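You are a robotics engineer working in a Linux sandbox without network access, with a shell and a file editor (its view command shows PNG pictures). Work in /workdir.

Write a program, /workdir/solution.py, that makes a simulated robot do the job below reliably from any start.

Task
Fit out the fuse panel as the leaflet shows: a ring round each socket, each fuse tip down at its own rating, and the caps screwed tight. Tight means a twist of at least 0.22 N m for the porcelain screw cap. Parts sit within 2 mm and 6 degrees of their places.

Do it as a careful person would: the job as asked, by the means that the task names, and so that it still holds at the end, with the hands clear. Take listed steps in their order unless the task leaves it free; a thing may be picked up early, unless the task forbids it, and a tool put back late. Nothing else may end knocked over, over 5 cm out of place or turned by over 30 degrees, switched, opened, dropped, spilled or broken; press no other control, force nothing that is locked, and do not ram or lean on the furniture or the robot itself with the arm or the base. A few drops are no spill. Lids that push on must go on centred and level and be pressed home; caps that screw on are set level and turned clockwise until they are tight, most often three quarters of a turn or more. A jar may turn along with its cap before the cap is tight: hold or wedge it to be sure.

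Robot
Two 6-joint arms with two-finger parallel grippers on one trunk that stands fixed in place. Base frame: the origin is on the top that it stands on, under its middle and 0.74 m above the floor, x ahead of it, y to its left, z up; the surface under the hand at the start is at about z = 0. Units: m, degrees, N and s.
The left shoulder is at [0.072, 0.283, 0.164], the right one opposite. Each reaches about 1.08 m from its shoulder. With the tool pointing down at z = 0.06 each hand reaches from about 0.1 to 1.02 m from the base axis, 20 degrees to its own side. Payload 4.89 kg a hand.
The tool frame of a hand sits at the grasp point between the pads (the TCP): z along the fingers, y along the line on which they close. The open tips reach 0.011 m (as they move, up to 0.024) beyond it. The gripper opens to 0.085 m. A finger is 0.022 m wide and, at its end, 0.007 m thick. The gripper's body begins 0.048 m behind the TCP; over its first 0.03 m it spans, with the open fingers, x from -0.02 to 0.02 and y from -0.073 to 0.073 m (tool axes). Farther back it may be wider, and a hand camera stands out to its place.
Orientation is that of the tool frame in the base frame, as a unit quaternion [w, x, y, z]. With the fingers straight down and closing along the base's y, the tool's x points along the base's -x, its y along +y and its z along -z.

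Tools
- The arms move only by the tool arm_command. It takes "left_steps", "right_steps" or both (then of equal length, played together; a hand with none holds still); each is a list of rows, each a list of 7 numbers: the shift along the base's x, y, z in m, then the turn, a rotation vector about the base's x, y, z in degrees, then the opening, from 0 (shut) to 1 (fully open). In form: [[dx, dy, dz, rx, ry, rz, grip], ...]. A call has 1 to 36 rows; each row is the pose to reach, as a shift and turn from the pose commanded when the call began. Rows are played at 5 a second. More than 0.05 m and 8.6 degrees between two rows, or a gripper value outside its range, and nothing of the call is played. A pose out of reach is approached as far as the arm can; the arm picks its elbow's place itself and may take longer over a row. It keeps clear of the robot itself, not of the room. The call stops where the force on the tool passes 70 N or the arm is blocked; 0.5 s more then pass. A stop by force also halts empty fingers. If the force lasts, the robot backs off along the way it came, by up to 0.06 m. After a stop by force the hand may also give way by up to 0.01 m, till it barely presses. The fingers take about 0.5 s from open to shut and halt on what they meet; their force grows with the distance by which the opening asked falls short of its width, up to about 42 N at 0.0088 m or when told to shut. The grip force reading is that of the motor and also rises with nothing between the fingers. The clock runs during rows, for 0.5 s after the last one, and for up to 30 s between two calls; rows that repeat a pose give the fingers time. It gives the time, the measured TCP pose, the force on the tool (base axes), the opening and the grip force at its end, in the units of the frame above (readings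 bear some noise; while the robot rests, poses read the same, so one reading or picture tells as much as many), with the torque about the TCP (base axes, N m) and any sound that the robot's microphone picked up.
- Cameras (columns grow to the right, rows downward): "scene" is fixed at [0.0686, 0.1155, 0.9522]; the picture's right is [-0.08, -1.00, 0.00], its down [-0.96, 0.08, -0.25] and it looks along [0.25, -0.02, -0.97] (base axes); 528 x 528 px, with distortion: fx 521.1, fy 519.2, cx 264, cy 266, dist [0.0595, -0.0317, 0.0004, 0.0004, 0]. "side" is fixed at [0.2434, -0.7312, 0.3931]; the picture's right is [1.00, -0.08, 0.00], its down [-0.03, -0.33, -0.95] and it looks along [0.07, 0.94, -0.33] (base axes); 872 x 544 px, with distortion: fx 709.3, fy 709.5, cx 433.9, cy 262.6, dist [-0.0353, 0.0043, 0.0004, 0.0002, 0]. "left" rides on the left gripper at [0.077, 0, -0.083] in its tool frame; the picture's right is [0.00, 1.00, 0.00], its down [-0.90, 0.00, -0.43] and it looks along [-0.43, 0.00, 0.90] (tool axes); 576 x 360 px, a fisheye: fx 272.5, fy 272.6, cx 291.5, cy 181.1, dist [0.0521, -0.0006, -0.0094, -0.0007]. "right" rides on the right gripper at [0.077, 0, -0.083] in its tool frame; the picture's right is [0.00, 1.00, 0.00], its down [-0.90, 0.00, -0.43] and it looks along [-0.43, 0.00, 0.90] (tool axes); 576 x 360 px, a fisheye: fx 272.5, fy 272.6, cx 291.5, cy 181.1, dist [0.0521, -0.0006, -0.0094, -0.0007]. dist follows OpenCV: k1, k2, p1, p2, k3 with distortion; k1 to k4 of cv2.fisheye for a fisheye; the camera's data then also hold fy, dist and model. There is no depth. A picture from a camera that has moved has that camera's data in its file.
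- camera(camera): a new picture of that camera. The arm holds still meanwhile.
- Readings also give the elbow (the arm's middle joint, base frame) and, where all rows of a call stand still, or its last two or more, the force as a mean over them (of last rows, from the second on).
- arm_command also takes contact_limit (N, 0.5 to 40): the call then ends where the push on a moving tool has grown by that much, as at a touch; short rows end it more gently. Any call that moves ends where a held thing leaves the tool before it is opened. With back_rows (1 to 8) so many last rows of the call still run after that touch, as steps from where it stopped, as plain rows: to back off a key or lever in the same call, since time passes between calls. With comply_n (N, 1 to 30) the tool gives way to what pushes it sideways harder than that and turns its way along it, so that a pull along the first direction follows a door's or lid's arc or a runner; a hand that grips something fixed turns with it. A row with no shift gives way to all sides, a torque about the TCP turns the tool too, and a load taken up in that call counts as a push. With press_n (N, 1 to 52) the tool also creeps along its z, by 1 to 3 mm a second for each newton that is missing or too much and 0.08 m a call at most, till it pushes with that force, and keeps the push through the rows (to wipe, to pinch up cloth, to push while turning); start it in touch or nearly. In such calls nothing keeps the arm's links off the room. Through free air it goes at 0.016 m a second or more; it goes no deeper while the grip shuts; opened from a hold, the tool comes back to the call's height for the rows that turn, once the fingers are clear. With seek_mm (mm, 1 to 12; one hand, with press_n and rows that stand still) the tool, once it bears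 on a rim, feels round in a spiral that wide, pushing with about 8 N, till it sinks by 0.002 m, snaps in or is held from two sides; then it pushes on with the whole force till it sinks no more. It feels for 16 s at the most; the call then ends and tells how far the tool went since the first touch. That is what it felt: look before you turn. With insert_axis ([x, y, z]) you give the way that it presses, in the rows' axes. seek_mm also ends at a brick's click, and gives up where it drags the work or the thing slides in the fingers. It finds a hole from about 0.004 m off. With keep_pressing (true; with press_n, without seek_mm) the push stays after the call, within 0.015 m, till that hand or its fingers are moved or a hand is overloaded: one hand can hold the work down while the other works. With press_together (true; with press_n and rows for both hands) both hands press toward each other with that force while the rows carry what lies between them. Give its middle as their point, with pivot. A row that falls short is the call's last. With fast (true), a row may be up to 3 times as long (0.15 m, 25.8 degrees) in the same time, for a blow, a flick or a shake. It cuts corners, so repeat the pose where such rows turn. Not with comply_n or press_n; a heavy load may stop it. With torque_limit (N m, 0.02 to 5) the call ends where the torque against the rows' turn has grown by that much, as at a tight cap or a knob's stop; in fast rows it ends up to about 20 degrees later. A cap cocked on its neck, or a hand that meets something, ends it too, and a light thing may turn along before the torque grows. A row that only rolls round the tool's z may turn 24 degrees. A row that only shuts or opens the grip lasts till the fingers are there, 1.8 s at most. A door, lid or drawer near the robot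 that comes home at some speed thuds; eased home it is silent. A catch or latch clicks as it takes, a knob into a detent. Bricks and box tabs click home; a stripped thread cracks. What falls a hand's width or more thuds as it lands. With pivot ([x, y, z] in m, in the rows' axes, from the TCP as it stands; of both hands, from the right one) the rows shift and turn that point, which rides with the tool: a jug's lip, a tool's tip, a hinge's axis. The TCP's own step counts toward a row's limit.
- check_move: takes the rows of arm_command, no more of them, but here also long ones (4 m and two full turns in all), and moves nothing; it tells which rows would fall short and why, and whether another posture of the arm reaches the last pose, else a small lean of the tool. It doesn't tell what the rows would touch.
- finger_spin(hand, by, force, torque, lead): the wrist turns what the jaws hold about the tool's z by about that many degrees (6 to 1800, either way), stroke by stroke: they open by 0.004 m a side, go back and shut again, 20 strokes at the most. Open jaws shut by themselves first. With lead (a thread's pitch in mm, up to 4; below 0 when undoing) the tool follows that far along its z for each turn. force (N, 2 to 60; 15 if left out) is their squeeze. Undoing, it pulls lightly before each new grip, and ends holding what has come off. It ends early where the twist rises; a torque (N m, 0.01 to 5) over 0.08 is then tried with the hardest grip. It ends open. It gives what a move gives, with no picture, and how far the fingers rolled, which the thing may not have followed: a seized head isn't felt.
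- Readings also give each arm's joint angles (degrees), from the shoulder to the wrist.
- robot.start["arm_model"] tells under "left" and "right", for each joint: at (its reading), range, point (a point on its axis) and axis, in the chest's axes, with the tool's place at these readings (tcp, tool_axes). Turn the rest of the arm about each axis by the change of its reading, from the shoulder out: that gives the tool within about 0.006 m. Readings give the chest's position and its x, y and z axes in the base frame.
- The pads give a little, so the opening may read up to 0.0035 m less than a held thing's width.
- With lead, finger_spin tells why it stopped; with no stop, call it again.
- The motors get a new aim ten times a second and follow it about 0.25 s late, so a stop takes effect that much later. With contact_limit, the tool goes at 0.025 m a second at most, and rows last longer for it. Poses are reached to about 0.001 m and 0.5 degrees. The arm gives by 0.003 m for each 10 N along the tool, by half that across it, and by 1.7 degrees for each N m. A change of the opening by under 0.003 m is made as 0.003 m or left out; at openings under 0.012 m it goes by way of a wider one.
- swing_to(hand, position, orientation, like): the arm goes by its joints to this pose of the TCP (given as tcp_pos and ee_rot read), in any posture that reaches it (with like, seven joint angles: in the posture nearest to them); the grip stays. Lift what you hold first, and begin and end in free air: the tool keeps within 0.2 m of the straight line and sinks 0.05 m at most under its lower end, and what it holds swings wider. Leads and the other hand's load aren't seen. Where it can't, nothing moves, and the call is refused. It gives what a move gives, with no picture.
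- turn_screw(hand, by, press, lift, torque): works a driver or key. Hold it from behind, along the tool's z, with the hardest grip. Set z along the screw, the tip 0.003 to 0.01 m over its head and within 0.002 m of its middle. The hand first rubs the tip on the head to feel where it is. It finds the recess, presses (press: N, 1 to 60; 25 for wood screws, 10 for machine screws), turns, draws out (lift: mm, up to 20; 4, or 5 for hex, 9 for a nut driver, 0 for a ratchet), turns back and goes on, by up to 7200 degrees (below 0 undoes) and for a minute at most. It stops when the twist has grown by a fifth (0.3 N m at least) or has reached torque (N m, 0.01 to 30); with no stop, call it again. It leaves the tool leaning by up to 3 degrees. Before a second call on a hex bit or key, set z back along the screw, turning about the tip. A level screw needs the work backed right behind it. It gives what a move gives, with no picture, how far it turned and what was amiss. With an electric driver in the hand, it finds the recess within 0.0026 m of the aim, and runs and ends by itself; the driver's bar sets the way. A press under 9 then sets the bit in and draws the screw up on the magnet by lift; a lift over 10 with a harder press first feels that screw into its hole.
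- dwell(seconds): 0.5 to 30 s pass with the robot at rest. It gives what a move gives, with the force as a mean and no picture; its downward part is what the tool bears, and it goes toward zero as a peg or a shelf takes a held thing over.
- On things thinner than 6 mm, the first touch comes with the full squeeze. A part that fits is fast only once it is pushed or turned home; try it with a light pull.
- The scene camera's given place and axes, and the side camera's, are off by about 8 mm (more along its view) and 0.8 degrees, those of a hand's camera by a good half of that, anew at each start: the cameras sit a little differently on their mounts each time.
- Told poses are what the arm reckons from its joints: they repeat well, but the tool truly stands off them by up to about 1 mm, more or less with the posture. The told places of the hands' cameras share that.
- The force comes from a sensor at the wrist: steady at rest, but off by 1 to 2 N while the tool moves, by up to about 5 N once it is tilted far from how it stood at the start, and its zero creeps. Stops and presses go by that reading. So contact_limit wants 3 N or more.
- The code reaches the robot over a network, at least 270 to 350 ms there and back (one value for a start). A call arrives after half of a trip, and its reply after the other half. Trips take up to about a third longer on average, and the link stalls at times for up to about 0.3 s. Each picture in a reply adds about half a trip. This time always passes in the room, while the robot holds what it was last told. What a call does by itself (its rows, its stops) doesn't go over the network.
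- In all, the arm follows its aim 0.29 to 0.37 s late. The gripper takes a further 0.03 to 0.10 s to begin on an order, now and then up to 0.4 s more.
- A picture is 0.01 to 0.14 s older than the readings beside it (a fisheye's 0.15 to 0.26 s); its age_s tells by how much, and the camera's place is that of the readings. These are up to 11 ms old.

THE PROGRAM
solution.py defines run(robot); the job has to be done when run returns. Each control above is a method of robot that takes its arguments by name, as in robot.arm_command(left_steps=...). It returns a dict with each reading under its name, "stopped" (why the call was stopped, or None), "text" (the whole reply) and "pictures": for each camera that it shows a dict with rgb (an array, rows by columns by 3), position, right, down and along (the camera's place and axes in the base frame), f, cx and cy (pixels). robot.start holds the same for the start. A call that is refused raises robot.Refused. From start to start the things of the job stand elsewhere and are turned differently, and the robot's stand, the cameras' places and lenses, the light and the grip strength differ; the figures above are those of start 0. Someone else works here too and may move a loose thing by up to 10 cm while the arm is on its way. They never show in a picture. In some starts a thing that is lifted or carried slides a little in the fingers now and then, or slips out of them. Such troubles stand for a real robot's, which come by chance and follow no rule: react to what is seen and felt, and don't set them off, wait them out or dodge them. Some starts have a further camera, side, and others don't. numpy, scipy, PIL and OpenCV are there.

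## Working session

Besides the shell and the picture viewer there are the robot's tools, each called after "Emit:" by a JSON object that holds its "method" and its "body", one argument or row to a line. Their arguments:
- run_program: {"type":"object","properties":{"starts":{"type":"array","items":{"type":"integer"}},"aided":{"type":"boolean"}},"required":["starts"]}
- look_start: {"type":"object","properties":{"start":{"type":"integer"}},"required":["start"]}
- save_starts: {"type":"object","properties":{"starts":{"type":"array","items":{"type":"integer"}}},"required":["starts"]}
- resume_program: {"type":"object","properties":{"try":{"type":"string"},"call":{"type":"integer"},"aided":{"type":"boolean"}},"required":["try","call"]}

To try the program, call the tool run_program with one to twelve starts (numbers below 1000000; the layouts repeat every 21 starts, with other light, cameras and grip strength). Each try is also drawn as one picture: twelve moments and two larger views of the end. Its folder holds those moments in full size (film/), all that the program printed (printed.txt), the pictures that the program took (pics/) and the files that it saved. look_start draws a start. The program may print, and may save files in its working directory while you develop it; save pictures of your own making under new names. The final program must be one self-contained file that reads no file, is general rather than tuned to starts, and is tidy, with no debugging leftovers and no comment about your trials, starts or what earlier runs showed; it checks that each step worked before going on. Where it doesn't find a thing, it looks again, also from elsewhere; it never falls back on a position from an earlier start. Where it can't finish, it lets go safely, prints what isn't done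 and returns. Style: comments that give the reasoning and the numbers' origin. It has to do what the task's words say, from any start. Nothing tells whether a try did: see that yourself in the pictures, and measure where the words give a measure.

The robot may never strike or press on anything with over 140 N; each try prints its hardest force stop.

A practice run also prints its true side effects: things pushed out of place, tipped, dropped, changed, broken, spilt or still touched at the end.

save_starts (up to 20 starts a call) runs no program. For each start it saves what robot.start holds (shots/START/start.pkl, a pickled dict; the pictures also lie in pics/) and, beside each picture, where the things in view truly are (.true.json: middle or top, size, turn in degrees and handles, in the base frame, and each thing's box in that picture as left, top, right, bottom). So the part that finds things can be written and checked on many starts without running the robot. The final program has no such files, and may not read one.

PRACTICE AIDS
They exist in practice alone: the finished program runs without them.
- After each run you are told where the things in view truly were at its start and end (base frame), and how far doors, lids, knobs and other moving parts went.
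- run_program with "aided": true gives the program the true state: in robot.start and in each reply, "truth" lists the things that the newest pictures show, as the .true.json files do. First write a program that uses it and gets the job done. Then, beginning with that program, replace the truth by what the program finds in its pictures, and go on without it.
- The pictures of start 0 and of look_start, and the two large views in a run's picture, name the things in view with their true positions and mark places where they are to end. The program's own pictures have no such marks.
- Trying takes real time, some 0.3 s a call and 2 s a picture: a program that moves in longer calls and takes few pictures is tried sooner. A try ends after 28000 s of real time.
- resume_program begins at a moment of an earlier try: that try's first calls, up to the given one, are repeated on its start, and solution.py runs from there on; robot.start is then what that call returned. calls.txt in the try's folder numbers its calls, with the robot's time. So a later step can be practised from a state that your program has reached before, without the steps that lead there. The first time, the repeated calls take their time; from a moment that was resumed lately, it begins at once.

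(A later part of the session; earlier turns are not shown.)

Emit:
{"method": "run_program", "body": {
  "starts": [1,2,8,10,13,15],
  "aided": true
}}

```text
start 1: the program ran to its end; ended at 276 s after 156 calls; force stops 0; side effects: none; picture: runs/010_start1/film.png
truly, at the start (base frame, m): fuse panel middle [0.267, 0.0, 0.027], turned 32.0 degrees; porcelain ring middle [0.145, 0.273, 0.01], turned 24.0 degrees; ten amp fuse middle [0.311, 0.194, 0.029], turned -90.0 degrees; porcelain ring middle [0.311, 0.266, 0.014], turned -90.0 degrees; twenty amp fuse middle [0.381, 0.194, 0.029], turned -90.0 degrees; porcelain ring middle [0.381, 0.266, 0.014], turned -90.0 degrees; twenty-five amp fuse middle [0.241, 0.194, 0.029], turned -90.0 degrees; porcelain screw cap middle [0.237, -0.215, 0.025], turned 88.0 degrees; porcelain screw cap middle [0.307, -0.218, 0.025], turned 88.0 degrees; porcelain screw cap middle [0.377, -0.221, 0.025], turned 88.0 degrees; box of crimp lugs middle [0.738, 0.417, 0.16], turned -91.0 degrees; box of wood screws middle [0.733, 0.544, 0.23], turned -91.0 degrees; box of terminals middle [0.748, 0.265, 0.165], turned -89.0 degrees; box of wood screws middle [0.733, 0.545, 0.17], turned -90.0 degrees; box of crimp lugs middle [0.832, 0.416, 0.2], turned -89.0 degrees; box of crimp lugs middle [0.832, 0.414, 0.16], turned -89.0 degrees
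truly, at the end (base frame, m): fuse panel middle [0.267, 0.0, 0.027], turned 32.0 degrees; porcelain ring middle [0.201, -0.041, 0.042], turned -65.0 degrees; ten amp fuse middle [0.201, -0.04, 0.041], turned -149.0 degrees; porcelain ring middle [0.267, -0.001, 0.042], turned -148.0 degrees; twenty amp fuse middle [0.267, 0.001, 0.041], turned -148.0 degrees; porcelain ring middle [0.334, 0.041, 0.042], turned -148.0 degrees; twenty-five amp fuse middle [0.334, 0.042, 0.041], turned -148.0 degrees; porcelain screw cap middle [0.201, -0.041, 0.071], turned 155.0 degrees; porcelain screw cap middle [0.267, 0.0, 0.071], turned 165.0 degrees; porcelain screw cap middle [0.333, 0.041, 0.071], turned 175.0 degrees; fuse tray middle [0.311, 0.23, 0.014], turned -90.0 degrees; fuse panel leaflet middle [0.558, 0.003, 0.133], turned -88.0 degrees; fuse cap tray middle [0.307, -0.218, 0.006], turned -92.0 degrees; box of crimp lugs middle [0.738, -0.016, 0.16], turned -90.0 degrees; box of wood screws middle [0.733, 0.126, 0.17], turned -91.0 degrees; box of crimp lugs middle [0.738, -0.015, 0.2], turned -91.0 degrees

start 2: the program ran to its end; ended at 281 s after 156 calls; force stops 0; side effects: none; picture: runs/010_start2/film.png
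truly, at the start (base frame, m): fuse panel middle [0.293, -0.026, 0.027], turned -108.0 degrees; porcelain ring middle [0.148, 0.255, 0.01], turned -37.0 degrees; ten amp fuse middle [0.311, 0.194, 0.029], turned -90.0 degrees; porcelain ring middle [0.311, 0.266, 0.014], turned -90.0 degrees; twenty amp fuse middle [0.381, 0.194, 0.029], turned -90.0 degrees; porcelain ring middle [0.381, 0.266, 0.014], turned -90.0 degrees; twenty-five amp fuse middle [0.241, 0.194, 0.029], turned -90.0 degrees; porcelain screw cap middle [0.241, -0.23, 0.025], turned 90.0 degrees; porcelain screw cap middle [0.311, -0.23, 0.025], turned 90.0 degrees; porcelain screw cap middle [0.381, -0.23, 0.025], turned 90.0 degrees; box of terminals middle [0.748, 0.265, 0.165], turned -89.0 degrees; box of crimp lugs middle [0.738, 0.417, 0.16], turned -91.0 degrees; box of terminals middle [0.748, -0.169, 0.215], turned -90.0 degrees; box of crimp lugs middle [0.738, -0.015, 0.2], turned -91.0 degrees; box of wood screws middle [0.733, 0.544, 0.23], turned -91.0 degrees; box of terminals middle [0.748, -0.167, 0.165], turned -91.0 degrees
truly, at the end (base frame, m): fuse panel middle [0.293, -0.026, 0.027], turned -108.0 degrees; porcelain ring middle [0.317, 0.048, 0.042], turned -83.0 degrees; ten amp fuse middle [0.317, 0.048, 0.041], turned -109.0 degrees; porcelain ring middle [0.293, -0.026, 0.042], turned -108.0 degrees; twenty amp fuse middle [0.293, -0.026, 0.041], turned -98.0 degrees; porcelain ring middle [0.269, -0.101, 0.042], turned -108.0 degrees; twenty-five amp fuse middle [0.269, -0.101, 0.041], turned -108.0 degrees; porcelain screw cap middle [0.317, 0.048, 0.072], turned 177.0 degrees; porcelain screw cap middle [0.293, -0.026, 0.071], turned 161.0 degrees; porcelain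 screw cap middle [0.269, -0.1, 0.071], turned 153.0 degrees; fuse cap tray middle [0.311, -0.23, 0.006], turned -90.0 degrees; fuse panel leaflet middle [0.553, -0.036, 0.133], turned -88.0 degrees; fuse tray middle [0.311, 0.23, 0.014], turned -90.0 degrees

start 8: the program ran to its end; ended at 268 s after 156 calls; force stops 0; side effects: none; picture: runs/010_start8/film.png
truly, at the start (base frame, m): fuse panel middle [0.209, -0.006, 0.027], turned 23.0 degrees; porcelain ring middle [0.253, 0.345, 0.01], turned -179.0 degrees; ten amp fuse middle [0.311, 0.194, 0.029], turned -90.0 degrees; porcelain ring middle [0.311, 0.266, 0.014], turned -90.0 degrees; twenty amp fuse middle [0.381, 0.194, 0.029], turned -90.0 degrees; porcelain ring middle [0.381, 0.266, 0.014], turned -90.0 degrees; twenty-five amp fuse middle [0.241, 0.194, 0.029], turned -90.0 degrees; porcelain screw cap middle [0.236, -0.208, 0.025], turned 87.0 degrees; porcelain screw cap middle [0.306, -0.212, 0.025], turned 87.0 degrees; porcelain screw cap middle [0.376, -0.216, 0.025], turned 87.0 degrees; box of crimp lugs middle [0.738, -0.015, 0.2], turned -91.0 degrees; fuse panel leaflet middle [0.554, -0.108, 0.133], turned -88.0 degrees; box of crimp lugs middle [0.738, -0.016, 0.16], turned -90.0 degrees; box of terminals middle [0.748, -0.169, 0.215], turned -90.0 degrees; box of terminals middle [0.748, -0.167, 0.165], turned -91.0 degrees; box of wood screws middle [0.733, 0.126, 0.17], turned -91.0 degrees
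truly, at the end (base frame, m): fuse panel middle [0.209, -0.006, 0.027], turned 23.0 degrees; porcelain ring middle [0.137, -0.036, 0.042], turned 114.0 degrees; ten amp fuse middle [0.137, -0.036, 0.041], turned -158.0 degrees; porcelain ring middle [0.208, -0.006, 0.042], turned -157.0 degrees; twenty amp fuse middle [0.209, -0.007, 0.041], turned -157.0 degrees; porcelain ring middle [0.281, 0.025, 0.042], turned -157.0 degrees; twenty-five amp fuse middle [0.281, 0.025, 0.041], turned -158.0 degrees; porcelain screw cap middle [0.137, -0.036, 0.071], turned 148.0 degrees; porcelain screw cap middle [0.209, -0.006, 0.071], turned 158.0 degrees; porcelain screw cap middle [0.281, 0.024, 0.071], turned 168.0 degrees; fuse tray middle [0.311, 0.23, 0.014], turned -90.0 degrees; fuse cap tray middle [0.306, -0.212, 0.006], turned -93.0 degrees; fuse panel leaflet middle [0.554, -0.108, 0.133], turned -88.0 degrees

start 10: the program ran to its end; ended at 285 s after 158 calls; force stops 0; side effects: none; picture: runs/010_start10/film.png
truly, at the start (base frame, m): fuse panel middle [0.294, -0.026, 0.027], turned 142.0 degrees; porcelain ring middle [0.153, 0.325, 0.01], turned -73.0 degrees; ten amp fuse middle [0.311, 0.194, 0.029], turned -90.0 degrees; porcelain ring middle [0.311, 0.266, 0.014], turned -90.0 degrees; twenty amp fuse middle [0.381, 0.194, 0.029], turned -90.0 degrees; porcelain ring middle [0.381, 0.266, 0.014], turned -90.0 degrees; twenty-five amp fuse middle [0.241, 0.194, 0.029], turned -90.0 degrees; porcelain screw cap middle [0.233, -0.232, 0.025], turned 95.0 degrees; porcelain screw cap middle [0.303, -0.226, 0.025], turned 95.0 degrees; porcelain screw cap middle [0.373, -0.22, 0.025], turned 95.0 degrees; box of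 terminals middle [0.748, -0.169, 0.215], turned -90.0 degrees; fuse panel leaflet middle [0.555, -0.02, 0.133], turned -91.0 degrees; box of terminals middle [0.748, -0.167, 0.165], turned -91.0 degrees; box of crimp lugs middle [0.738, 0.417, 0.16], turned -91.0 degrees; box of crimp lugs middle [0.738, -0.015, 0.2], turned -91.0 degrees; box of crimp lugs middle [0.738, -0.016, 0.16], turned -90.0 degrees
truly, at the end (base frame, m): fuse panel middle [0.294, -0.026, 0.027], turned 142.0 degrees; porcelain ring middle [0.355, -0.074, 0.042], turned 114.0 degrees; ten amp fuse middle [0.356, -0.074, 0.041], turned 142.0 degrees; porcelain ring middle [0.294, -0.026, 0.042], turned 142.0 degrees; twenty amp fuse middle [0.294, -0.026, 0.041], turned 142.0 degrees; porcelain ring middle [0.232, 0.022, 0.042], turned 148.0 degrees; twenty-five amp fuse middle [0.232, 0.022, 0.041], turned 142.0 degrees; porcelain screw cap middle [0.355, -0.074, 0.071], turned 174.0 degrees; porcelain screw cap middle [0.294, -0.026, 0.071], turned 173.0 degrees; porcelain screw cap middle [0.232, 0.021, 0.071], turned 172.0 degrees; fuse tray middle [0.311, 0.23, 0.014], turned -90.0 degrees; fuse cap tray middle [0.303, -0.226, 0.006], turned -85.0 degrees; fuse panel leaflet middle [0.555, -0.02, 0.133], turned -91.0 degrees

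start 13: the program ran to its end; ended at 280 s after 156 calls; force stops 0; side effects: none; picture: runs/010_start13/film.png
truly, at the start (base frame, m): fuse panel middle [0.294, -0.027, 0.027], turned -1.0 degrees; porcelain ring middle [0.158, 0.234, 0.01], turned -177.0 degrees; ten amp fuse middle [0.311, 0.194, 0.029], turned -90.0 degrees; porcelain ring middle [0.311, 0.266, 0.014], turned -90.0 degrees; twenty amp fuse middle [0.381, 0.194, 0.029], turned -90.0 degrees; porcelain ring middle [0.381, 0.266, 0.014], turned -90.0 degrees; twenty-five amp fuse middle [0.241, 0.194, 0.029], turned -90.0 degrees; porcelain screw cap middle [0.23, -0.227, 0.025], turned 109.0 degrees; porcelain screw cap middle [0.296, -0.205, 0.025], turned 109.0 degrees; porcelain screw cap middle [0.363, -0.182, 0.025], turned 109.0 degrees; box of terminals middle [0.748, -0.169, 0.215], turned -90.0 degrees; fuse panel leaflet middle [0.552, -0.018, 0.133], turned -89.0 degrees; box of crimp lugs middle [0.738, 0.417, 0.16], turned -91.0 degrees; box of terminals middle [0.748, -0.167, 0.165], turned -91.0 degrees; box of crimp lugs middle [0.738, -0.015, 0.2], turned -91.0 degrees; box of terminals middle [0.748, 0.265, 0.165], turned -89.0 degrees
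truly, at the end (base frame, m): fuse panel middle [0.294, -0.026, 0.027], turned -1.0 degrees; porcelain ring middle [0.216, -0.025, 0.042], turned 93.0 degrees; ten amp fuse middle [0.216, -0.025, 0.041], turned 179.0 degrees; porcelain ring middle [0.294, -0.026, 0.042], turned 180.0 degrees; twenty amp fuse middle [0.294, -0.026, 0.041], turned 179.0 degrees; porcelain ring middle [0.372, -0.027, 0.042], turned 179.0 degrees; twenty-five amp fuse middle [0.372, -0.028, 0.041], turned 179.0 degrees; porcelain screw cap middle [0.216, -0.024, 0.071], turned 179.0 degrees; porcelain screw cap middle [0.294, -0.026, 0.071], turned -173.0 degrees; porcelain screw cap middle [0.372, -0.027, 0.072], turned -169.0 degrees; fuse panel leaflet middle [0.552, -0.018, 0.133], turned -89.0 degrees; fuse cap tray middle [0.296, -0.205, 0.006], turned -71.0 degrees; fuse tray middle [0.311, 0.23, 0.014], turned -90.0 degrees; box of crimp lugs middle [0.738, -0.016, 0.16], turned -90.0 degrees; box of crimp lugs middle [0.738, -0.015, 0.2], turned -91.0 degrees; box of wood screws middle [0.733, 0.126, 0.17], turned -91.0 degrees

start 15: the program ran to its end; ended at 282 s after 156 calls; force stops 0; side effects: none; picture: runs/010_start15/film.png
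truly, at the start (base frame, m): fuse panel middle [0.28, -0.069, 0.027], turned 11.0 degrees; porcelain ring middle [0.145, 0.212, 0.01], turned 120.0 degrees; ten amp fuse middle [0.311, 0.194, 0.029], turned -90.0 degrees; porcelain ring middle [0.311, 0.266, 0.014], turned -90.0 degrees; twenty amp fuse middle [0.381, 0.194, 0.029], turned -90.0 degrees; porcelain ring middle [0.381, 0.266, 0.014], turned -90.0 degrees; twenty-five amp fuse middle [0.241, 0.194, 0.029], turned -90.0 degrees; porcelain screw cap middle [0.244, -0.244, 0.025], turned 90.0 degrees; porcelain screw cap middle [0.314, -0.244, 0.025], turned 90.0 degrees; porcelain screw cap middle [0.384, -0.244, 0.025], turned 90.0 degrees; box of terminals middle [0.748, -0.169, 0.215], turned -90.0 degrees; box of crimp lugs middle [0.738, -0.015, 0.2], turned -91.0 degrees; fuse panel leaflet middle [0.563, -0.017, 0.133], turned -91.0 degrees; box of crimp lugs middle [0.738, -0.016, 0.16], turned -90.0 degrees; box of terminals middle [0.748, 0.265, 0.165], turned -89.0 degrees; box of wood screws middle [0.733, 0.126, 0.17], turned -91.0 degrees
truly, at the end (base frame, m): fuse panel middle [0.28, -0.069, 0.027], turned 11.0 degrees; porcelain ring middle [0.204, -0.083, 0.042], turned 40.0 degrees; ten amp fuse middle [0.204, -0.085, 0.041], turned -169.0 degrees; porcelain ring middle [0.28, -0.069, 0.042], turned -169.0 degrees; twenty amp fuse middle [0.28, -0.069, 0.041], turned -168.0 degrees; porcelain ring middle [0.357, -0.053, 0.042], turned -169.0 degrees; twenty-five amp fuse middle [0.357, -0.053, 0.041], turned -169.0 degrees; porcelain screw cap middle [0.204, -0.084, 0.071], turned 155.0 degrees; porcelain screw cap middle [0.28, -0.069, 0.071], turned 163.0 degrees; porcelain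 screw cap middle [0.357, -0.053, 0.071], turned 170.0 degrees; fuse panel leaflet middle [0.563, -0.017, 0.133], turned -91.0 degrees; fuse cap tray middle [0.314, -0.244, 0.006], turned -90.0 degrees; fuse tray middle [0.311, 0.23, 0.014], turned -90.0 degrees; box of crimp lugs middle [0.738, -0.015, 0.2], turned -91.0 degrees; box of terminals middle [0.748, -0.169, 0.215], turned -90.0 degrees; box of wood screws middle [0.733, 0.126, 0.17], turned -91.0 degrees
```

```bash
cd /workdir; for d in runs/01[0-5]_*; do echo $d; grep -E '!!|wall' $d/notes.txt | cut -c1-330; done
```

```text
runs/010_start1
 wall 1798207639.2671916 346.2846395969391
runs/010_start10
!! MOVED porcelain ring [0.381 0.266 0.014] {'name': 'porcelain ring', 'centre': [0.348, 0.241, 0.014], 'size': [0.048, 0.048, 0.02], 'yaw': -86.0, 'tilt': 0, 'foot_top_z': [0.004, 0.024]} 81.5
 wall 1798207593.0681574 357.2838487625122
runs/010_start13
 wall 1798207594.3678768 364.92282342910767
runs/010_start15
 wall 1798207637.6825495 344.9173889160156
runs/010_start2
 wall 1798207592.841132 360.6279864311218
runs/010_start8
 wall 1798207591.5381923 346.4575345516205
```

Emit:
{"method": "run_program", "body": {
  "starts": [45,46,47,48,49,51,53,54,56,58,59,60],
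  "aided": true
}}

```text
start 45: the program ran to its end; ended at 292 s after 156 calls; force stops 0; side effects: none; picture: runs/011_start45/film.png
truly, at the start (base frame, m): fuse panel middle [0.284, 0.045, 0.027], turned 176.0 degrees; porcelain ring middle [0.185, 0.329, 0.01], turned 17.0 degrees; ten amp fuse middle [0.311, 0.194, 0.029], turned -90.0 degrees; porcelain ring middle [0.311, 0.266, 0.014], turned -90.0 degrees; twenty amp fuse middle [0.381, 0.194, 0.029], turned -90.0 degrees; porcelain ring middle [0.381, 0.266, 0.014], turned -90.0 degrees; twenty-five amp fuse middle [0.241, 0.194, 0.029], turned -90.0 degrees; porcelain screw cap middle [0.245, -0.181, 0.025], turned 83.0 degrees; porcelain screw cap middle [0.315, -0.189, 0.025], turned 83.0 degrees; porcelain screw cap middle [0.384, -0.197, 0.025], turned 83.0 degrees; box of terminals middle [0.748, -0.169, 0.215], turned -90.0 degrees; box of wood screws middle [0.733, 0.544, 0.23], turned -91.0 degrees; box of crimp lugs middle [0.738, -0.015, 0.2], turned -91.0 degrees; box of crimp lugs middle [0.738, 0.417, 0.16], turned -91.0 degrees; box of terminals middle [0.748, -0.167, 0.165], turned -91.0 degrees; box of crimp lugs middle [0.738, -0.016, 0.16], turned -90.0 degrees
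truly, at the end (base frame, m): fuse panel middle [0.284, 0.045, 0.027], turned 175.0 degrees; porcelain ring middle [0.361, 0.039, 0.042], turned -129.0 degrees; ten amp fuse middle [0.362, 0.039, 0.041], turned 175.0 degrees; porcelain ring middle [0.284, 0.046, 0.042], turned 176.0 degrees; twenty amp fuse middle [0.284, 0.045, 0.041], turned 176.0 degrees; porcelain ring middle [0.207, 0.052, 0.042], turned 176.0 degrees; twenty-five amp fuse middle [0.206, 0.052, 0.041], turned 175.0 degrees; porcelain screw cap middle [0.361, 0.039, 0.071], turned 172.0 degrees; porcelain screw cap middle [0.284, 0.045, 0.071], turned 166.0 degrees; porcelain screw cap middle [0.206, 0.051, 0.071], turned 159.0 degrees; fuse tray middle [0.311, 0.23, 0.014], turned -90.0 degrees; fuse cap tray middle [0.315, -0.189, 0.006], turned -97.0 degrees; fuse panel leaflet middle [0.552, 0.008, 0.133], turned -93.0 degrees

start 46: the program ran to its end; ended at 277 s after 170 calls; force stops 0; side effects: none; picture: runs/011_start46/film.png
truly, at the start (base frame, m): fuse panel middle [0.283, 0.025, 0.027], turned -161.0 degrees; porcelain ring middle [0.241, 0.266, 0.014], turned -90.0 degrees; ten amp fuse middle [0.311, 0.194, 0.029], turned -90.0 degrees; porcelain ring middle [0.311, 0.266, 0.014], turned -90.0 degrees; twenty amp fuse middle [0.381, 0.194, 0.029], turned -90.0 degrees; porcelain ring middle [0.381, 0.266, 0.014], turned -90.0 degrees; twenty-five amp fuse middle [0.241, 0.194, 0.029], turned -90.0 degrees; porcelain screw cap middle [0.24, -0.241, 0.025], turned 101.0 degrees; porcelain screw cap middle [0.308, -0.227, 0.025], turned 101.0 degrees; porcelain screw cap middle [0.377, -0.214, 0.025], turned 101.0 degrees; box of wood screws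 middle [0.733, 0.544, 0.23], turned -91.0 degrees; box of crimp lugs middle [0.738, 0.417, 0.16], turned -91.0 degrees; box of crimp lugs middle [0.738, -0.015, 0.2], turned -91.0 degrees; box of terminals middle [0.748, -0.169, 0.215], turned -90.0 degrees; box of wood screws middle [0.733, 0.545, 0.17], turned -90.0 degrees; box of terminals middle [0.748, 0.265, 0.165], turned -89.0 degrees
truly, at the end (base frame, m): fuse panel middle [0.283, 0.025, 0.027], turned -161.0 degrees; porcelain ring middle [0.357, 0.05, 0.042], turned -161.0 degrees; ten amp fuse middle [0.357, 0.051, 0.041], turned -161.0 degrees; porcelain ring middle [0.284, 0.025, 0.042], turned -161.0 degrees; twenty amp fuse middle [0.283, 0.025, 0.041], turned -159.0 degrees; porcelain ring middle [0.209, 0.0, 0.042], turned -161.0 degrees; twenty-five amp fuse middle [0.209, 0.0, 0.041], turned -160.0 degrees; porcelain screw cap middle [0.27, -0.245, 0.025], turned 101.0 degrees; porcelain screw cap middle [0.309, -0.228, 0.025], turned 102.0 degrees; porcelain screw cap middle [0.209, 0.0, 0.071], turned 174.0 degrees; fuse tray middle [0.311, 0.23, 0.014], turned -90.0 degrees; fuse cap tray middle [0.309, -0.228, 0.006], turned -79.0 degrees; fuse panel leaflet middle [0.562, 0.008, 0.133], turned -92.0 degrees

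start 47: the program ran to its end; ended at 279 s after 156 calls; force stops 0; side effects: none; picture: runs/011_start47/film.png
truly, at the start (base frame, m): fuse panel middle [0.272, -0.028, 0.027], turned -149.0 degrees; porcelain ring middle [0.172, 0.264, 0.01], turned 15.0 degrees; ten amp fuse middle [0.311, 0.194, 0.029], turned -90.0 degrees; porcelain ring middle [0.311, 0.266, 0.014], turned -90.0 degrees; twenty amp fuse middle [0.381, 0.194, 0.029], turned -90.0 degrees; porcelain ring middle [0.381, 0.266, 0.014], turned -90.0 degrees; twenty-five amp fuse middle [0.241, 0.194, 0.029], turned -90.0 degrees; porcelain screw cap middle [0.229, -0.24, 0.025], turned 94.0 degrees; porcelain screw cap middle [0.299, -0.235, 0.025], turned 94.0 degrees; porcelain screw cap middle [0.369, -0.23, 0.025], turned 94.0 degrees; box of terminals middle [0.748, -0.169, 0.215], turned -90.0 degrees; box of crimp lugs middle [0.738, -0.015, 0.2], turned -91.0 degrees; fuse panel leaflet middle [0.563, -0.033, 0.133], turned -90.0 degrees; box of crimp lugs middle [0.738, -0.016, 0.16], turned -90.0 degrees; box of terminals middle [0.748, -0.167, 0.165], turned -91.0 degrees; box of crimp lugs middle [0.738, 0.417, 0.16], turned -91.0 degrees
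truly, at the end (base frame, m): fuse panel middle [0.272, -0.028, 0.027], turned -149.0 degrees; porcelain ring middle [0.339, 0.011, 0.042], turned -77.0 degrees; ten amp fuse middle [0.339, 0.011, 0.041], turned -149.0 degrees; porcelain ring middle [0.271, -0.028, 0.042], turned -143.0 degrees; twenty amp fuse middle [0.272, -0.028, 0.041], turned -149.0 degrees; porcelain ring middle [0.205, -0.068, 0.042], turned -142.0 degrees; twenty-five amp fuse middle [0.204, -0.069, 0.041], turned -148.0 degrees; porcelain screw cap middle [0.339, 0.011, 0.071], turned 180.0 degrees; porcelain screw cap middle [0.272, -0.028, 0.071], turned 170.0 degrees; porcelain screw cap middle [0.205, -0.068, 0.071], turned 161.0 degrees; fuse cap tray middle [0.299, -0.235, 0.006], turned -86.0 degrees; fuse tray middle [0.309, 0.229, 0.014], turned -89.0 degrees; fuse panel leaflet middle [0.563, -0.033, 0.133], turned -90.0 degrees

start 48: the program ran to its end; ended at 268 s after 156 calls; force stops 0; side effects: none; picture: runs/011_start48/film.png
truly, at the start (base frame, m): fuse panel middle [0.28, -0.02, 0.027], turned 35.0 degrees; porcelain ring middle [0.152, 0.24, 0.01], turned -82.0 degrees; ten amp fuse middle [0.311, 0.194, 0.029], turned -90.0 degrees; porcelain ring middle [0.311, 0.266, 0.014], turned -90.0 degrees; twenty amp fuse middle [0.381, 0.194, 0.029], turned -90.0 degrees; porcelain ring middle [0.381, 0.266, 0.014], turned -90.0 degrees; twenty-five amp fuse middle [0.241, 0.194, 0.029], turned -90.0 degrees; porcelain screw cap middle [0.228, -0.246, 0.025], turned 98.0 degrees; porcelain screw cap middle [0.297, -0.236, 0.025], turned 98.0 degrees; porcelain screw cap middle [0.366, -0.227, 0.025], turned 98.0 degrees; box of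 crimp lugs middle [0.738, -0.015, 0.2], turned -91.0 degrees; box of terminals middle [0.748, -0.169, 0.215], turned -90.0 degrees; fuse panel leaflet middle [0.557, -0.014, 0.133], turned -92.0 degrees; box of crimp lugs middle [0.738, -0.016, 0.16], turned -90.0 degrees; box of terminals middle [0.748, -0.167, 0.165], turned -91.0 degrees; box of terminals middle [0.748, 0.265, 0.165], turned -89.0 degrees
truly, at the end (base frame, m): fuse panel middle [0.28, -0.02, 0.027], turned 35.0 degrees; porcelain ring middle [0.217, -0.064, 0.042], turned -134.0 degrees; ten amp fuse middle [0.217, -0.065, 0.041], turned -145.0 degrees; porcelain ring middle [0.28, -0.02, 0.042], turned -145.0 degrees; twenty amp fuse middle [0.279, -0.02, 0.041], turned -145.0 degrees; porcelain ring middle [0.344, 0.025, 0.042], turned -145.0 degrees; twenty-five amp fuse middle [0.344, 0.026, 0.041], turned -159.0 degrees; porcelain screw cap middle [0.216, -0.065, 0.071], turned 166.0 degrees; porcelain screw cap middle [0.28, -0.02, 0.071], turned 176.0 degrees; porcelain screw cap middle [0.343, 0.026, 0.071], turned -175.0 degrees; fuse panel leaflet middle [0.557, -0.014, 0.133], turned -92.0 degrees; fuse tray middle [0.311, 0.23, 0.014], turned -90.0 degrees; fuse cap tray middle [0.297, -0.236, 0.006], turned -82.0 degrees; box of crimp lugs middle [0.738, -0.016, 0.16], turned -90.0 degrees; box of crimp lugs middle [0.738, -0.015, 0.2], turned -91.0 degrees; box of wood screws middle [0.733, 0.126, 0.17], turned -91.0 degrees

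start 49: the program ran to its end; ended at 304 s after 164 calls; force stops 0; side effects: none; picture: runs/011_start49/film.png
truly, at the start (base frame, m): fuse panel middle [0.292, 0.041, 0.027], turned -14.0 degrees; porcelain ring middle [0.145, 0.259, 0.01], turned 93.0 degrees; ten amp fuse middle [0.311, 0.194, 0.029], turned -90.0 degrees; porcelain ring middle [0.311, 0.266, 0.014], turned -90.0 degrees; twenty amp fuse middle [0.381, 0.194, 0.029], turned -90.0 degrees; porcelain ring middle [0.381, 0.266, 0.014], turned -90.0 degrees; twenty-five amp fuse middle [0.241, 0.194, 0.029], turned -90.0 degrees; porcelain screw cap middle [0.228, -0.206, 0.025], turned 98.0 degrees; porcelain screw cap middle [0.297, -0.197, 0.025], turned 98.0 degrees; porcelain screw cap middle [0.366, -0.188, 0.025], turned 98.0 degrees; box of terminals middle [0.748, -0.169, 0.215], turned -90.0 degrees; box of crimp lugs middle [0.738, -0.015, 0.2], turned -91.0 degrees; box of terminals middle [0.748, -0.167, 0.165], turned -91.0 degrees; box of crimp lugs middle [0.738, -0.016, 0.16], turned -90.0 degrees; fuse panel leaflet middle [0.55, 0.041, 0.133], turned -88.0 degrees; box of wood screws middle [0.733, 0.544, 0.23], turned -91.0 degrees
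truly, at the end (base frame, m): fuse panel middle [0.292, 0.041, 0.027], turned -14.0 degrees; porcelain ring middle [0.216, 0.061, 0.042], turned -29.0 degrees; ten amp fuse middle [0.217, 0.061, 0.041], turned 166.0 degrees; porcelain ring middle [0.293, 0.041, 0.042], turned 166.0 degrees; twenty amp fuse middle [0.292, 0.041, 0.041], turned 165.0 degrees; porcelain ring middle [0.368, 0.021, 0.042], turned 166.0 degrees; twenty-five amp fuse middle [0.368, 0.022, 0.041], turned 166.0 degrees; porcelain screw cap middle [0.216, 0.061, 0.071], turned 176.0 degrees; porcelain screw cap middle [0.292, 0.041, 0.071], turned -176.0 degrees; porcelain screw cap middle [0.368, 0.022, 0.071], turned -172.0 degrees; fuse panel leaflet middle [0.55, 0.041, 0.133], turned -88.0 degrees; fuse tray middle [0.311, 0.23, 0.014], turned -90.0 degrees; fuse cap tray middle [0.297, -0.197, 0.006], turned -82.0 degrees; box of crimp lugs middle [0.738, -0.016, 0.16], turned -90.0 degrees; box of crimp lugs middle [0.738, -0.015, 0.2], turned -91.0 degrees; box of wood screws middle [0.733, 0.126, 0.17], turned -91.0 degrees

start 51: the program ran to its end; ended at 276 s after 160 calls; force stops 0; side effects: none; picture: runs/011_start51/film.png
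truly, at the start (base frame, m): fuse panel middle [0.267, -0.06, 0.027], turned 13.0 degrees; porcelain ring middle [0.257, 0.343, 0.01], turned -108.0 degrees; ten amp fuse middle [0.311, 0.194, 0.029], turned -90.0 degrees; porcelain ring middle [0.311, 0.266, 0.014], turned -90.0 degrees; twenty amp fuse middle [0.381, 0.194, 0.029], turned -90.0 degrees; porcelain ring middle [0.381, 0.266, 0.014], turned -90.0 degrees; twenty-five amp fuse middle [0.241, 0.194, 0.029], turned -90.0 degrees; porcelain screw cap middle [0.235, -0.245, 0.025], turned 93.0 degrees; porcelain screw cap middle [0.305, -0.241, 0.025], turned 93.0 degrees; porcelain screw cap middle [0.375, -0.238, 0.025], turned 93.0 degrees; box of terminals middle [0.748, -0.169, 0.215], turned -90.0 degrees; box of terminals middle [0.748, -0.167, 0.165], turned -91.0 degrees; fuse panel leaflet middle [0.548, 0.005, 0.133], turned -94.0 degrees; box of crimp lugs middle [0.738, -0.015, 0.2], turned -91.0 degrees; box of terminals middle [0.748, 0.265, 0.165], turned -89.0 degrees; box of crimp lugs middle [0.738, -0.016, 0.16], turned -90.0 degrees
truly, at the end (base frame, m): fuse panel middle [0.267, -0.06, 0.027], turned 13.0 degrees; porcelain ring middle [0.191, -0.077, 0.042], turned 179.0 degrees; ten amp fuse middle [0.191, -0.076, 0.041], turned -167.0 degrees; porcelain ring middle [0.267, -0.06, 0.042], turned -160.0 degrees; twenty amp fuse middle [0.267, -0.06, 0.041], turned -167.0 degrees; porcelain ring middle [0.344, -0.042, 0.042], turned -167.0 degrees; twenty-five amp fuse middle [0.344, -0.042, 0.041], turned -167.0 degrees; porcelain screw cap middle [0.191, -0.077, 0.071], turned 158.0 degrees; porcelain screw cap middle [0.267, -0.06, 0.071], turned 166.0 degrees; porcelain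 screw cap middle [0.343, -0.042, 0.071], turned 174.0 degrees; fuse panel leaflet middle [0.548, 0.005, 0.133], turned -94.0 degrees; fuse cap tray middle [0.305, -0.241, 0.006], turned -87.0 degrees; fuse tray middle [0.311, 0.23, 0.014], turned -90.0 degrees; box of crimp lugs middle [0.738, -0.016, 0.16], turned -90.0 degrees; box of crimp lugs middle [0.738, -0.015, 0.2], turned -91.0 degrees; box of terminals middle [0.748, -0.167, 0.165], turned -91.0 degrees

start 53: the program ran to its end; ended at 277 s after 156 calls; force stops 0; side effects: none; picture: runs/011_start53/film.png
truly, at the start (base frame, m): fuse panel middle [0.273, -0.028, 0.027], turned 30.0 degrees; porcelain ring middle [0.153, 0.224, 0.01], turned -3.0 degrees; ten amp fuse middle [0.311, 0.194, 0.029], turned -90.0 degrees; porcelain ring middle [0.311, 0.266, 0.014], turned -90.0 degrees; twenty amp fuse middle [0.381, 0.194, 0.029], turned -90.0 degrees; porcelain ring middle [0.381, 0.266, 0.014], turned -90.0 degrees; twenty-five amp fuse middle [0.241, 0.194, 0.029], turned -90.0 degrees; porcelain screw cap middle [0.241, -0.22, 0.025], turned 89.0 degrees; porcelain screw cap middle [0.311, -0.222, 0.025], turned 89.0 degrees; porcelain screw cap middle [0.381, -0.223, 0.025], turned 89.0 degrees; box of terminals middle [0.748, -0.169, 0.215], turned -90.0 degrees; fuse panel leaflet middle [0.547, -0.087, 0.133], turned -87.0 degrees; box of crimp lugs middle [0.738, -0.015, 0.2], turned -91.0 degrees; box of terminals middle [0.748, -0.167, 0.165], turned -91.0 degrees; box of crimp lugs middle [0.738, 0.417, 0.16], turned -91.0 degrees; box of crimp lugs middle [0.738, -0.016, 0.16], turned -90.0 degrees
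truly, at the end (base frame, m): fuse panel middle [0.273, -0.028, 0.027], turned 30.0 degrees; porcelain ring middle [0.206, -0.067, 0.042], turned -63.0 degrees; ten amp fuse middle [0.206, -0.067, 0.041], turned -150.0 degrees; porcelain ring middle [0.273, -0.028, 0.042], turned -150.0 degrees; twenty amp fuse middle [0.273, -0.028, 0.041], turned -149.0 degrees; porcelain ring middle [0.341, 0.011, 0.042], turned -151.0 degrees; twenty-five amp fuse middle [0.341, 0.011, 0.041], turned -148.0 degrees; porcelain screw cap middle [0.206, -0.067, 0.071], turned 156.0 degrees; porcelain screw cap middle [0.273, -0.028, 0.071], turned 165.0 degrees; porcelain screw cap middle [0.341, 0.012, 0.071], turned 174.0 degrees; fuse panel leaflet middle [0.547, -0.087, 0.133], turned -87.0 degrees; fuse tray middle [0.311, 0.23, 0.014], turned -90.0 degrees; fuse cap tray middle [0.311, -0.222, 0.006], turned -91.0 degrees; box of crimp lugs middle [0.738, -0.016, 0.16], turned -90.0 degrees; box of crimp lugs middle [0.738, -0.015, 0.2], turned -91.0 degrees; box of wood screws middle [0.733, 0.126, 0.17], turned -91.0 degrees

start 54: the program ran to its end; ended at 290 s after 156 calls; force stops 0; side effects: none; picture: runs/011_start54/film.png
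truly, at the start (base frame, m): fuse panel middle [0.265, 0.003, 0.027], turned 3.0 degrees; porcelain ring middle [0.148, 0.246, 0.01], turned 136.0 degrees; ten amp fuse middle [0.311, 0.194, 0.029], turned -90.0 degrees; porcelain ring middle [0.311, 0.266, 0.014], turned -90.0 degrees; twenty amp fuse middle [0.381, 0.194, 0.029], turned -90.0 degrees; porcelain ring middle [0.381, 0.266, 0.014], turned -90.0 degrees; twenty-five amp fuse middle [0.241, 0.194, 0.029], turned -90.0 degrees; porcelain screw cap middle [0.24, -0.187, 0.025], turned 92.0 degrees; porcelain screw cap middle [0.31, -0.184, 0.025], turned 92.0 degrees; porcelain screw cap middle [0.38, -0.181, 0.025], turned 92.0 degrees; box of terminals middle [0.748, -0.169, 0.215], turned -90.0 degrees; box of crimp lugs middle [0.738, -0.015, 0.2], turned -91.0 degrees; box of crimp lugs middle [0.738, 0.417, 0.16], turned -91.0 degrees; box of terminals middle [0.748, 0.265, 0.165], turned -89.0 degrees; box of terminals middle [0.748, -0.167, 0.165], turned -91.0 degrees; box of crimp lugs middle [0.738, -0.016, 0.16], turned -90.0 degrees
truly, at the end (base frame, m): fuse panel middle [0.265, 0.003, 0.027], turned 3.0 degrees; porcelain ring middle [0.187, -0.001, 0.042], turned 19.0 degrees; ten amp fuse middle [0.187, -0.001, 0.041], turned -177.0 degrees; porcelain ring middle [0.265, 0.003, 0.042], turned -177.0 degrees; twenty amp fuse middle [0.264, 0.003, 0.041], turned -178.0 degrees; porcelain ring middle [0.343, 0.007, 0.042], turned -177.0 degrees; twenty-five amp fuse middle [0.342, 0.006, 0.041], turned -177.0 degrees; porcelain screw cap middle [0.187, -0.001, 0.071], turned 163.0 degrees; porcelain screw cap middle [0.265, 0.003, 0.072], turned 171.0 degrees; porcelain screw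 cap middle [0.343, 0.006, 0.071], turned 178.0 degrees; fuse panel leaflet middle [0.569, 0.026, 0.133], turned -90.0 degrees; fuse cap tray middle [0.31, -0.184, 0.006], turned -88.0 degrees; fuse tray middle [0.311, 0.23, 0.014], turned -90.0 degrees; box of crimp lugs middle [0.738, -0.016, 0.16], turned -90.0 degrees; box of crimp lugs middle [0.738, -0.015, 0.2], turned -91.0 degrees; box of wood screws middle [0.733, 0.126, 0.17], turned -91.0 degrees

start 56: the program ran to its end; ended at 273 s after 156 calls; force stops 0; side effects: none; picture: runs/011_start56/film.png
truly, at the start (base frame, m): fuse panel middle [0.277, -0.026, 0.027], turned -93.0 degrees; porcelain ring middle [0.149, 0.236, 0.01], turned -140.0 degrees; ten amp fuse middle [0.311, 0.194, 0.029], turned -90.0 degrees; porcelain ring middle [0.311, 0.266, 0.014], turned -90.0 degrees; twenty amp fuse middle [0.381, 0.194, 0.029], turned -90.0 degrees; porcelain ring middle [0.381, 0.266, 0.014], turned -90.0 degrees; twenty-five amp fuse middle [0.241, 0.194, 0.029], turned -90.0 degrees; porcelain screw cap middle [0.232, -0.227, 0.025], turned 87.0 degrees; porcelain screw cap middle [0.302, -0.231, 0.025], turned 87.0 degrees; porcelain screw cap middle [0.372, -0.234, 0.025], turned 87.0 degrees; box of wood screws middle [0.733, 0.544, 0.23], turned -91.0 degrees; box of crimp lugs middle [0.738, 0.417, 0.16], turned -91.0 degrees; box of wood screws middle [0.733, 0.545, 0.17], turned -90.0 degrees; box of terminals middle [0.748, -0.169, 0.215], turned -90.0 degrees; box of crimp lugs middle [0.738, -0.015, 0.2], turned -91.0 degrees; fuse panel leaflet middle [0.555, -0.018, 0.133], turned -90.0 degrees
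truly, at the end (base frame, m): fuse panel middle [0.277, -0.025, 0.027], turned -93.0 degrees; porcelain ring middle [0.281, 0.053, 0.042], turned -140.0 degrees; ten amp fuse middle [0.281, 0.052, 0.041], turned -93.0 degrees; porcelain ring middle [0.277, -0.025, 0.042], turned -93.0 degrees; twenty amp fuse middle [0.276, -0.025, 0.041], turned -93.0 degrees; porcelain ring middle [0.273, -0.103, 0.042], turned -93.0 degrees; twenty-five amp fuse middle [0.273, -0.103, 0.041], turned -94.0 degrees; porcelain screw cap middle [0.281, 0.052, 0.071], turned 171.0 degrees; porcelain screw cap middle [0.277, -0.025, 0.071], turned 164.0 degrees; porcelain screw cap middle [0.272, -0.103, 0.071], turned 157.0 degrees; fuse cap tray middle [0.302, -0.231, 0.006], turned -93.0 degrees; fuse panel leaflet middle [0.555, -0.018, 0.133], turned -90.0 degrees; fuse tray middle [0.311, 0.23, 0.014], turned -90.0 degrees

start 58: the program ran to its end; ended at 284 s after 156 calls; force stops 0; side effects: none; picture: runs/011_start58/film.png
truly, at the start (base frame, m): fuse panel middle [0.28, 0.042, 0.027], turned -168.0 degrees; porcelain ring middle [0.226, 0.33, 0.01], turned 92.0 degrees; ten amp fuse middle [0.311, 0.194, 0.029], turned -90.0 degrees; porcelain ring middle [0.311, 0.266, 0.014], turned -90.0 degrees; twenty amp fuse middle [0.381, 0.194, 0.029], turned -90.0 degrees; porcelain ring middle [0.381, 0.266, 0.014], turned -90.0 degrees; twenty-five amp fuse middle [0.241, 0.194, 0.029], turned -90.0 degrees; porcelain screw cap middle [0.226, -0.174, 0.025], turned 91.0 degrees; porcelain screw cap middle [0.296, -0.172, 0.025], turned 91.0 degrees; porcelain screw cap middle [0.366, -0.17, 0.025], turned 91.0 degrees; fuse panel leaflet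 middle [0.563, -0.046, 0.133], turned -92.0 degrees; box of wood screws middle [0.733, 0.544, 0.23], turned -91.0 degrees; box of terminals middle [0.748, -0.169, 0.215], turned -90.0 degrees; box of crimp lugs middle [0.738, -0.015, 0.2], turned -91.0 degrees; box of wood screws middle [0.733, 0.545, 0.17], turned -90.0 degrees; box of crimp lugs middle [0.738, -0.016, 0.16], turned -90.0 degrees
truly, at the end (base frame, m): fuse panel middle [0.28, 0.042, 0.027], turned -168.0 degrees; porcelain ring middle [0.357, 0.059, 0.042], turned -43.0 degrees; ten amp fuse middle [0.356, 0.058, 0.041], turned -169.0 degrees; porcelain ring middle [0.279, 0.042, 0.042], turned -168.0 degrees; twenty amp fuse middle [0.28, 0.042, 0.041], turned -166.0 degrees; porcelain ring middle [0.203, 0.026, 0.042], turned -168.0 degrees; twenty-five amp fuse middle [0.204, 0.026, 0.041], turned 178.0 degrees; porcelain screw cap middle [0.356, 0.058, 0.071], turned -178.0 degrees; porcelain screw cap middle [0.28, 0.042, 0.071], turned 174.0 degrees; porcelain screw cap middle [0.204, 0.025, 0.071], turned 165.0 degrees; fuse cap tray middle [0.296, -0.172, 0.006], turned -89.0 degrees; fuse tray middle [0.311, 0.23, 0.014], turned -90.0 degrees; fuse panel leaflet middle [0.563, -0.046, 0.133], turned -92.0 degrees

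start 59: the program ran to its end; ended at 279 s after 156 calls; force stops 0; side effects: none; picture: runs/011_start59/film.png
truly, at the start (base frame, m): fuse panel middle [0.293, -0.014, 0.027], turned -138.0 degrees; porcelain ring middle [0.159, 0.214, 0.01], turned -23.0 degrees; ten amp fuse middle [0.311, 0.194, 0.029], turned -90.0 degrees; porcelain ring middle [0.311, 0.266, 0.014], turned -90.0 degrees; twenty amp fuse middle [0.381, 0.194, 0.029], turned -90.0 degrees; porcelain ring middle [0.381, 0.266, 0.014], turned -90.0 degrees; twenty-five amp fuse middle [0.241, 0.194, 0.029], turned -90.0 degrees; porcelain screw cap middle [0.231, -0.242, 0.025], turned 92.0 degrees; porcelain screw cap middle [0.301, -0.24, 0.025], turned 92.0 degrees; porcelain screw cap middle [0.371, -0.237, 0.025], turned 92.0 degrees; box of wood screws middle [0.733, 0.544, 0.23], turned -91.0 degrees; box of crimp lugs middle [0.738, 0.417, 0.16], turned -91.0 degrees; box of wood screws middle [0.733, 0.545, 0.17], turned -90.0 degrees; box of terminals middle [0.748, -0.169, 0.215], turned -90.0 degrees; box of crimp lugs middle [0.832, 0.416, 0.2], turned -89.0 degrees; box of terminals middle [0.748, 0.265, 0.165], turned -89.0 degrees
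truly, at the end (base frame, m): fuse panel middle [0.293, -0.014, 0.027], turned -138.0 degrees; porcelain ring middle [0.351, 0.039, 0.042], turned -71.0 degrees; ten amp fuse middle [0.351, 0.039, 0.041], turned -138.0 degrees; porcelain ring middle [0.292, -0.014, 0.042], turned -143.0 degrees; twenty amp fuse middle [0.293, -0.014, 0.041], turned -138.0 degrees; porcelain ring middle [0.236, -0.066, 0.042], turned -138.0 degrees; twenty-five amp fuse middle [0.236, -0.066, 0.041], turned -138.0 degrees; porcelain screw cap middle [0.351, 0.039, 0.071], turned -179.0 degrees; porcelain screw cap middle [0.293, -0.014, 0.071], turned 172.0 degrees; porcelain screw cap middle [0.235, -0.066, 0.071], turned 162.0 degrees; fuse cap tray middle [0.301, -0.24, 0.006], turned -88.0 degrees; fuse panel leaflet middle [0.557, -0.005, 0.133], turned -86.0 degrees; fuse tray middle [0.311, 0.23, 0.014], turned -90.0 degrees

start 60: the program ran to its end; ended at 277 s after 162 calls; force stops 0; side effects: none; picture: runs/011_start60/film.png
truly, at the start (base frame, m): fuse panel middle [0.293, -0.014, 0.027], turned -115.0 degrees; porcelain ring middle [0.216, 0.34, 0.01], turned 43.0 degrees; ten amp fuse middle [0.311, 0.194, 0.029], turned -90.0 degrees; porcelain ring middle [0.311, 0.266, 0.014], turned -90.0 degrees; twenty amp fuse middle [0.381, 0.194, 0.029], turned -90.0 degrees; porcelain ring middle [0.381, 0.266, 0.014], turned -90.0 degrees; twenty-five amp fuse middle [0.241, 0.194, 0.029], turned -90.0 degrees; porcelain screw cap middle [0.237, -0.227, 0.025], turned 85.0 degrees; porcelain screw cap middle [0.307, -0.233, 0.025], turned 85.0 degrees; porcelain screw cap middle [0.377, -0.239, 0.025], turned 85.0 degrees; box of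 terminals middle [0.748, -0.169, 0.215], turned -90.0 degrees; box of crimp lugs middle [0.738, -0.015, 0.2], turned -91.0 degrees; box of terminals middle [0.748, -0.167, 0.165], turned -91.0 degrees; box of crimp lugs middle [0.738, -0.016, 0.16], turned -90.0 degrees; box of terminals middle [0.748, 0.265, 0.165], turned -89.0 degrees; fuse panel leaflet middle [0.566, 0.015, 0.133], turned -91.0 degrees
truly, at the end (base frame, m): fuse panel middle [0.293, -0.013, 0.027], turned -115.0 degrees; porcelain ring middle [0.326, 0.058, 0.042], turned -44.0 degrees; ten amp fuse middle [0.325, 0.057, 0.041], turned -117.0 degrees; porcelain ring middle [0.293, -0.012, 0.042], turned -116.0 degrees; twenty amp fuse middle [0.293, -0.013, 0.041], turned -111.0 degrees; porcelain ring middle [0.26, -0.084, 0.042], turned -112.0 degrees; twenty-five amp fuse middle [0.26, -0.084, 0.041], turned -117.0 degrees; porcelain screw cap middle [0.326, 0.057, 0.071], turned 173.0 degrees; porcelain screw cap middle [0.293, -0.013, 0.071], turned 164.0 degrees; porcelain screw cap middle [0.26, -0.084, 0.071], turned 155.0 degrees; fuse cap tray middle [0.307, -0.233, 0.006], turned -95.0 degrees; fuse panel leaflet middle [0.566, 0.015, 0.133], turned -91.0 degrees; fuse tray middle [0.312, 0.233, 0.014], turned -91.0 degrees
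```

```bash
cd /workdir; for d in runs/011_*; do echo $d; grep -E '!!' $d/notes.txt | cut -c1-330; done
```

```text
runs/011_start45
runs/011_start46
!! MOVED porcelain screw cap [ 0.24  -0.241  0.025] {'name': 'porcelain screw cap', 'centre': [0.269, -0.245, 0.025], 'size': [0.035, 0.035, 0.042], 'yaw': 99.0, 'tilt': 0, 'foot_top_z': [0.004, 0.046]} 197.1
!! MISSED
!! MISSED
!! MISSED
!! MISSED
!! MISSED
runs/011_start47
runs/011_start48
runs/011_start49
!! MISSED
runs/011_start51
!! MOVED porcelain ring [0.311 0.266 0.014] {'name': 'porcelain ring', 'centre': [0.285, 0.263, 0.014], 'size': [0.048, 0.048, 0.02], 'yaw': -90.0, 'tilt': 0, 'foot_top_z': [0.004, 0.024]} 55.3
!! MOVED porcelain ring [0.285 0.263 0.014] {'name': 'porcelain ring', 'centre': [0.247, 0.259, 0.014], 'size': [0.048, 0.048, 0.02], 'yaw': -83.0, 'tilt': 0, 'foot_top_z': [0.004, 0.024]} 57.4
runs/011_start53
runs/011_start54
runs/011_start56
runs/011_start58
runs/011_start59
runs/011_start60
!! MOVED porcelain ring [0.311 0.266 0.014] {'name': 'porcelain ring', 'centre': [0.313, 0.269, 0.014], 'size': [0.048, 0.048, 0.02], 'yaw': -91.0, 'tilt': 0, 'foot_top_z': [0.004, 0.024]} 56.7
!! MOVED ten amp fuse [0.311 0.194 0.029] {'name': 'ten amp fuse', 'centre': [0.311, 0.197, 0.029], 'size': [0.021, 0.021, 0.05], 'yaw': -91.0, 'tilt': 0, 'foot_top_z': [0.004, 0.054]} 98.7
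!! MOVED twenty-five amp fuse [0.241 0.194 0.029] {'name': 'twenty-five amp fuse', 'centre': [0.241, 0.198, 0.029], 'size': [0.021, 0.021, 0.05], 'yaw': -91.0, 'tilt': 0, 'foot_top_z': [0.004, 0.054]} 137.2
```

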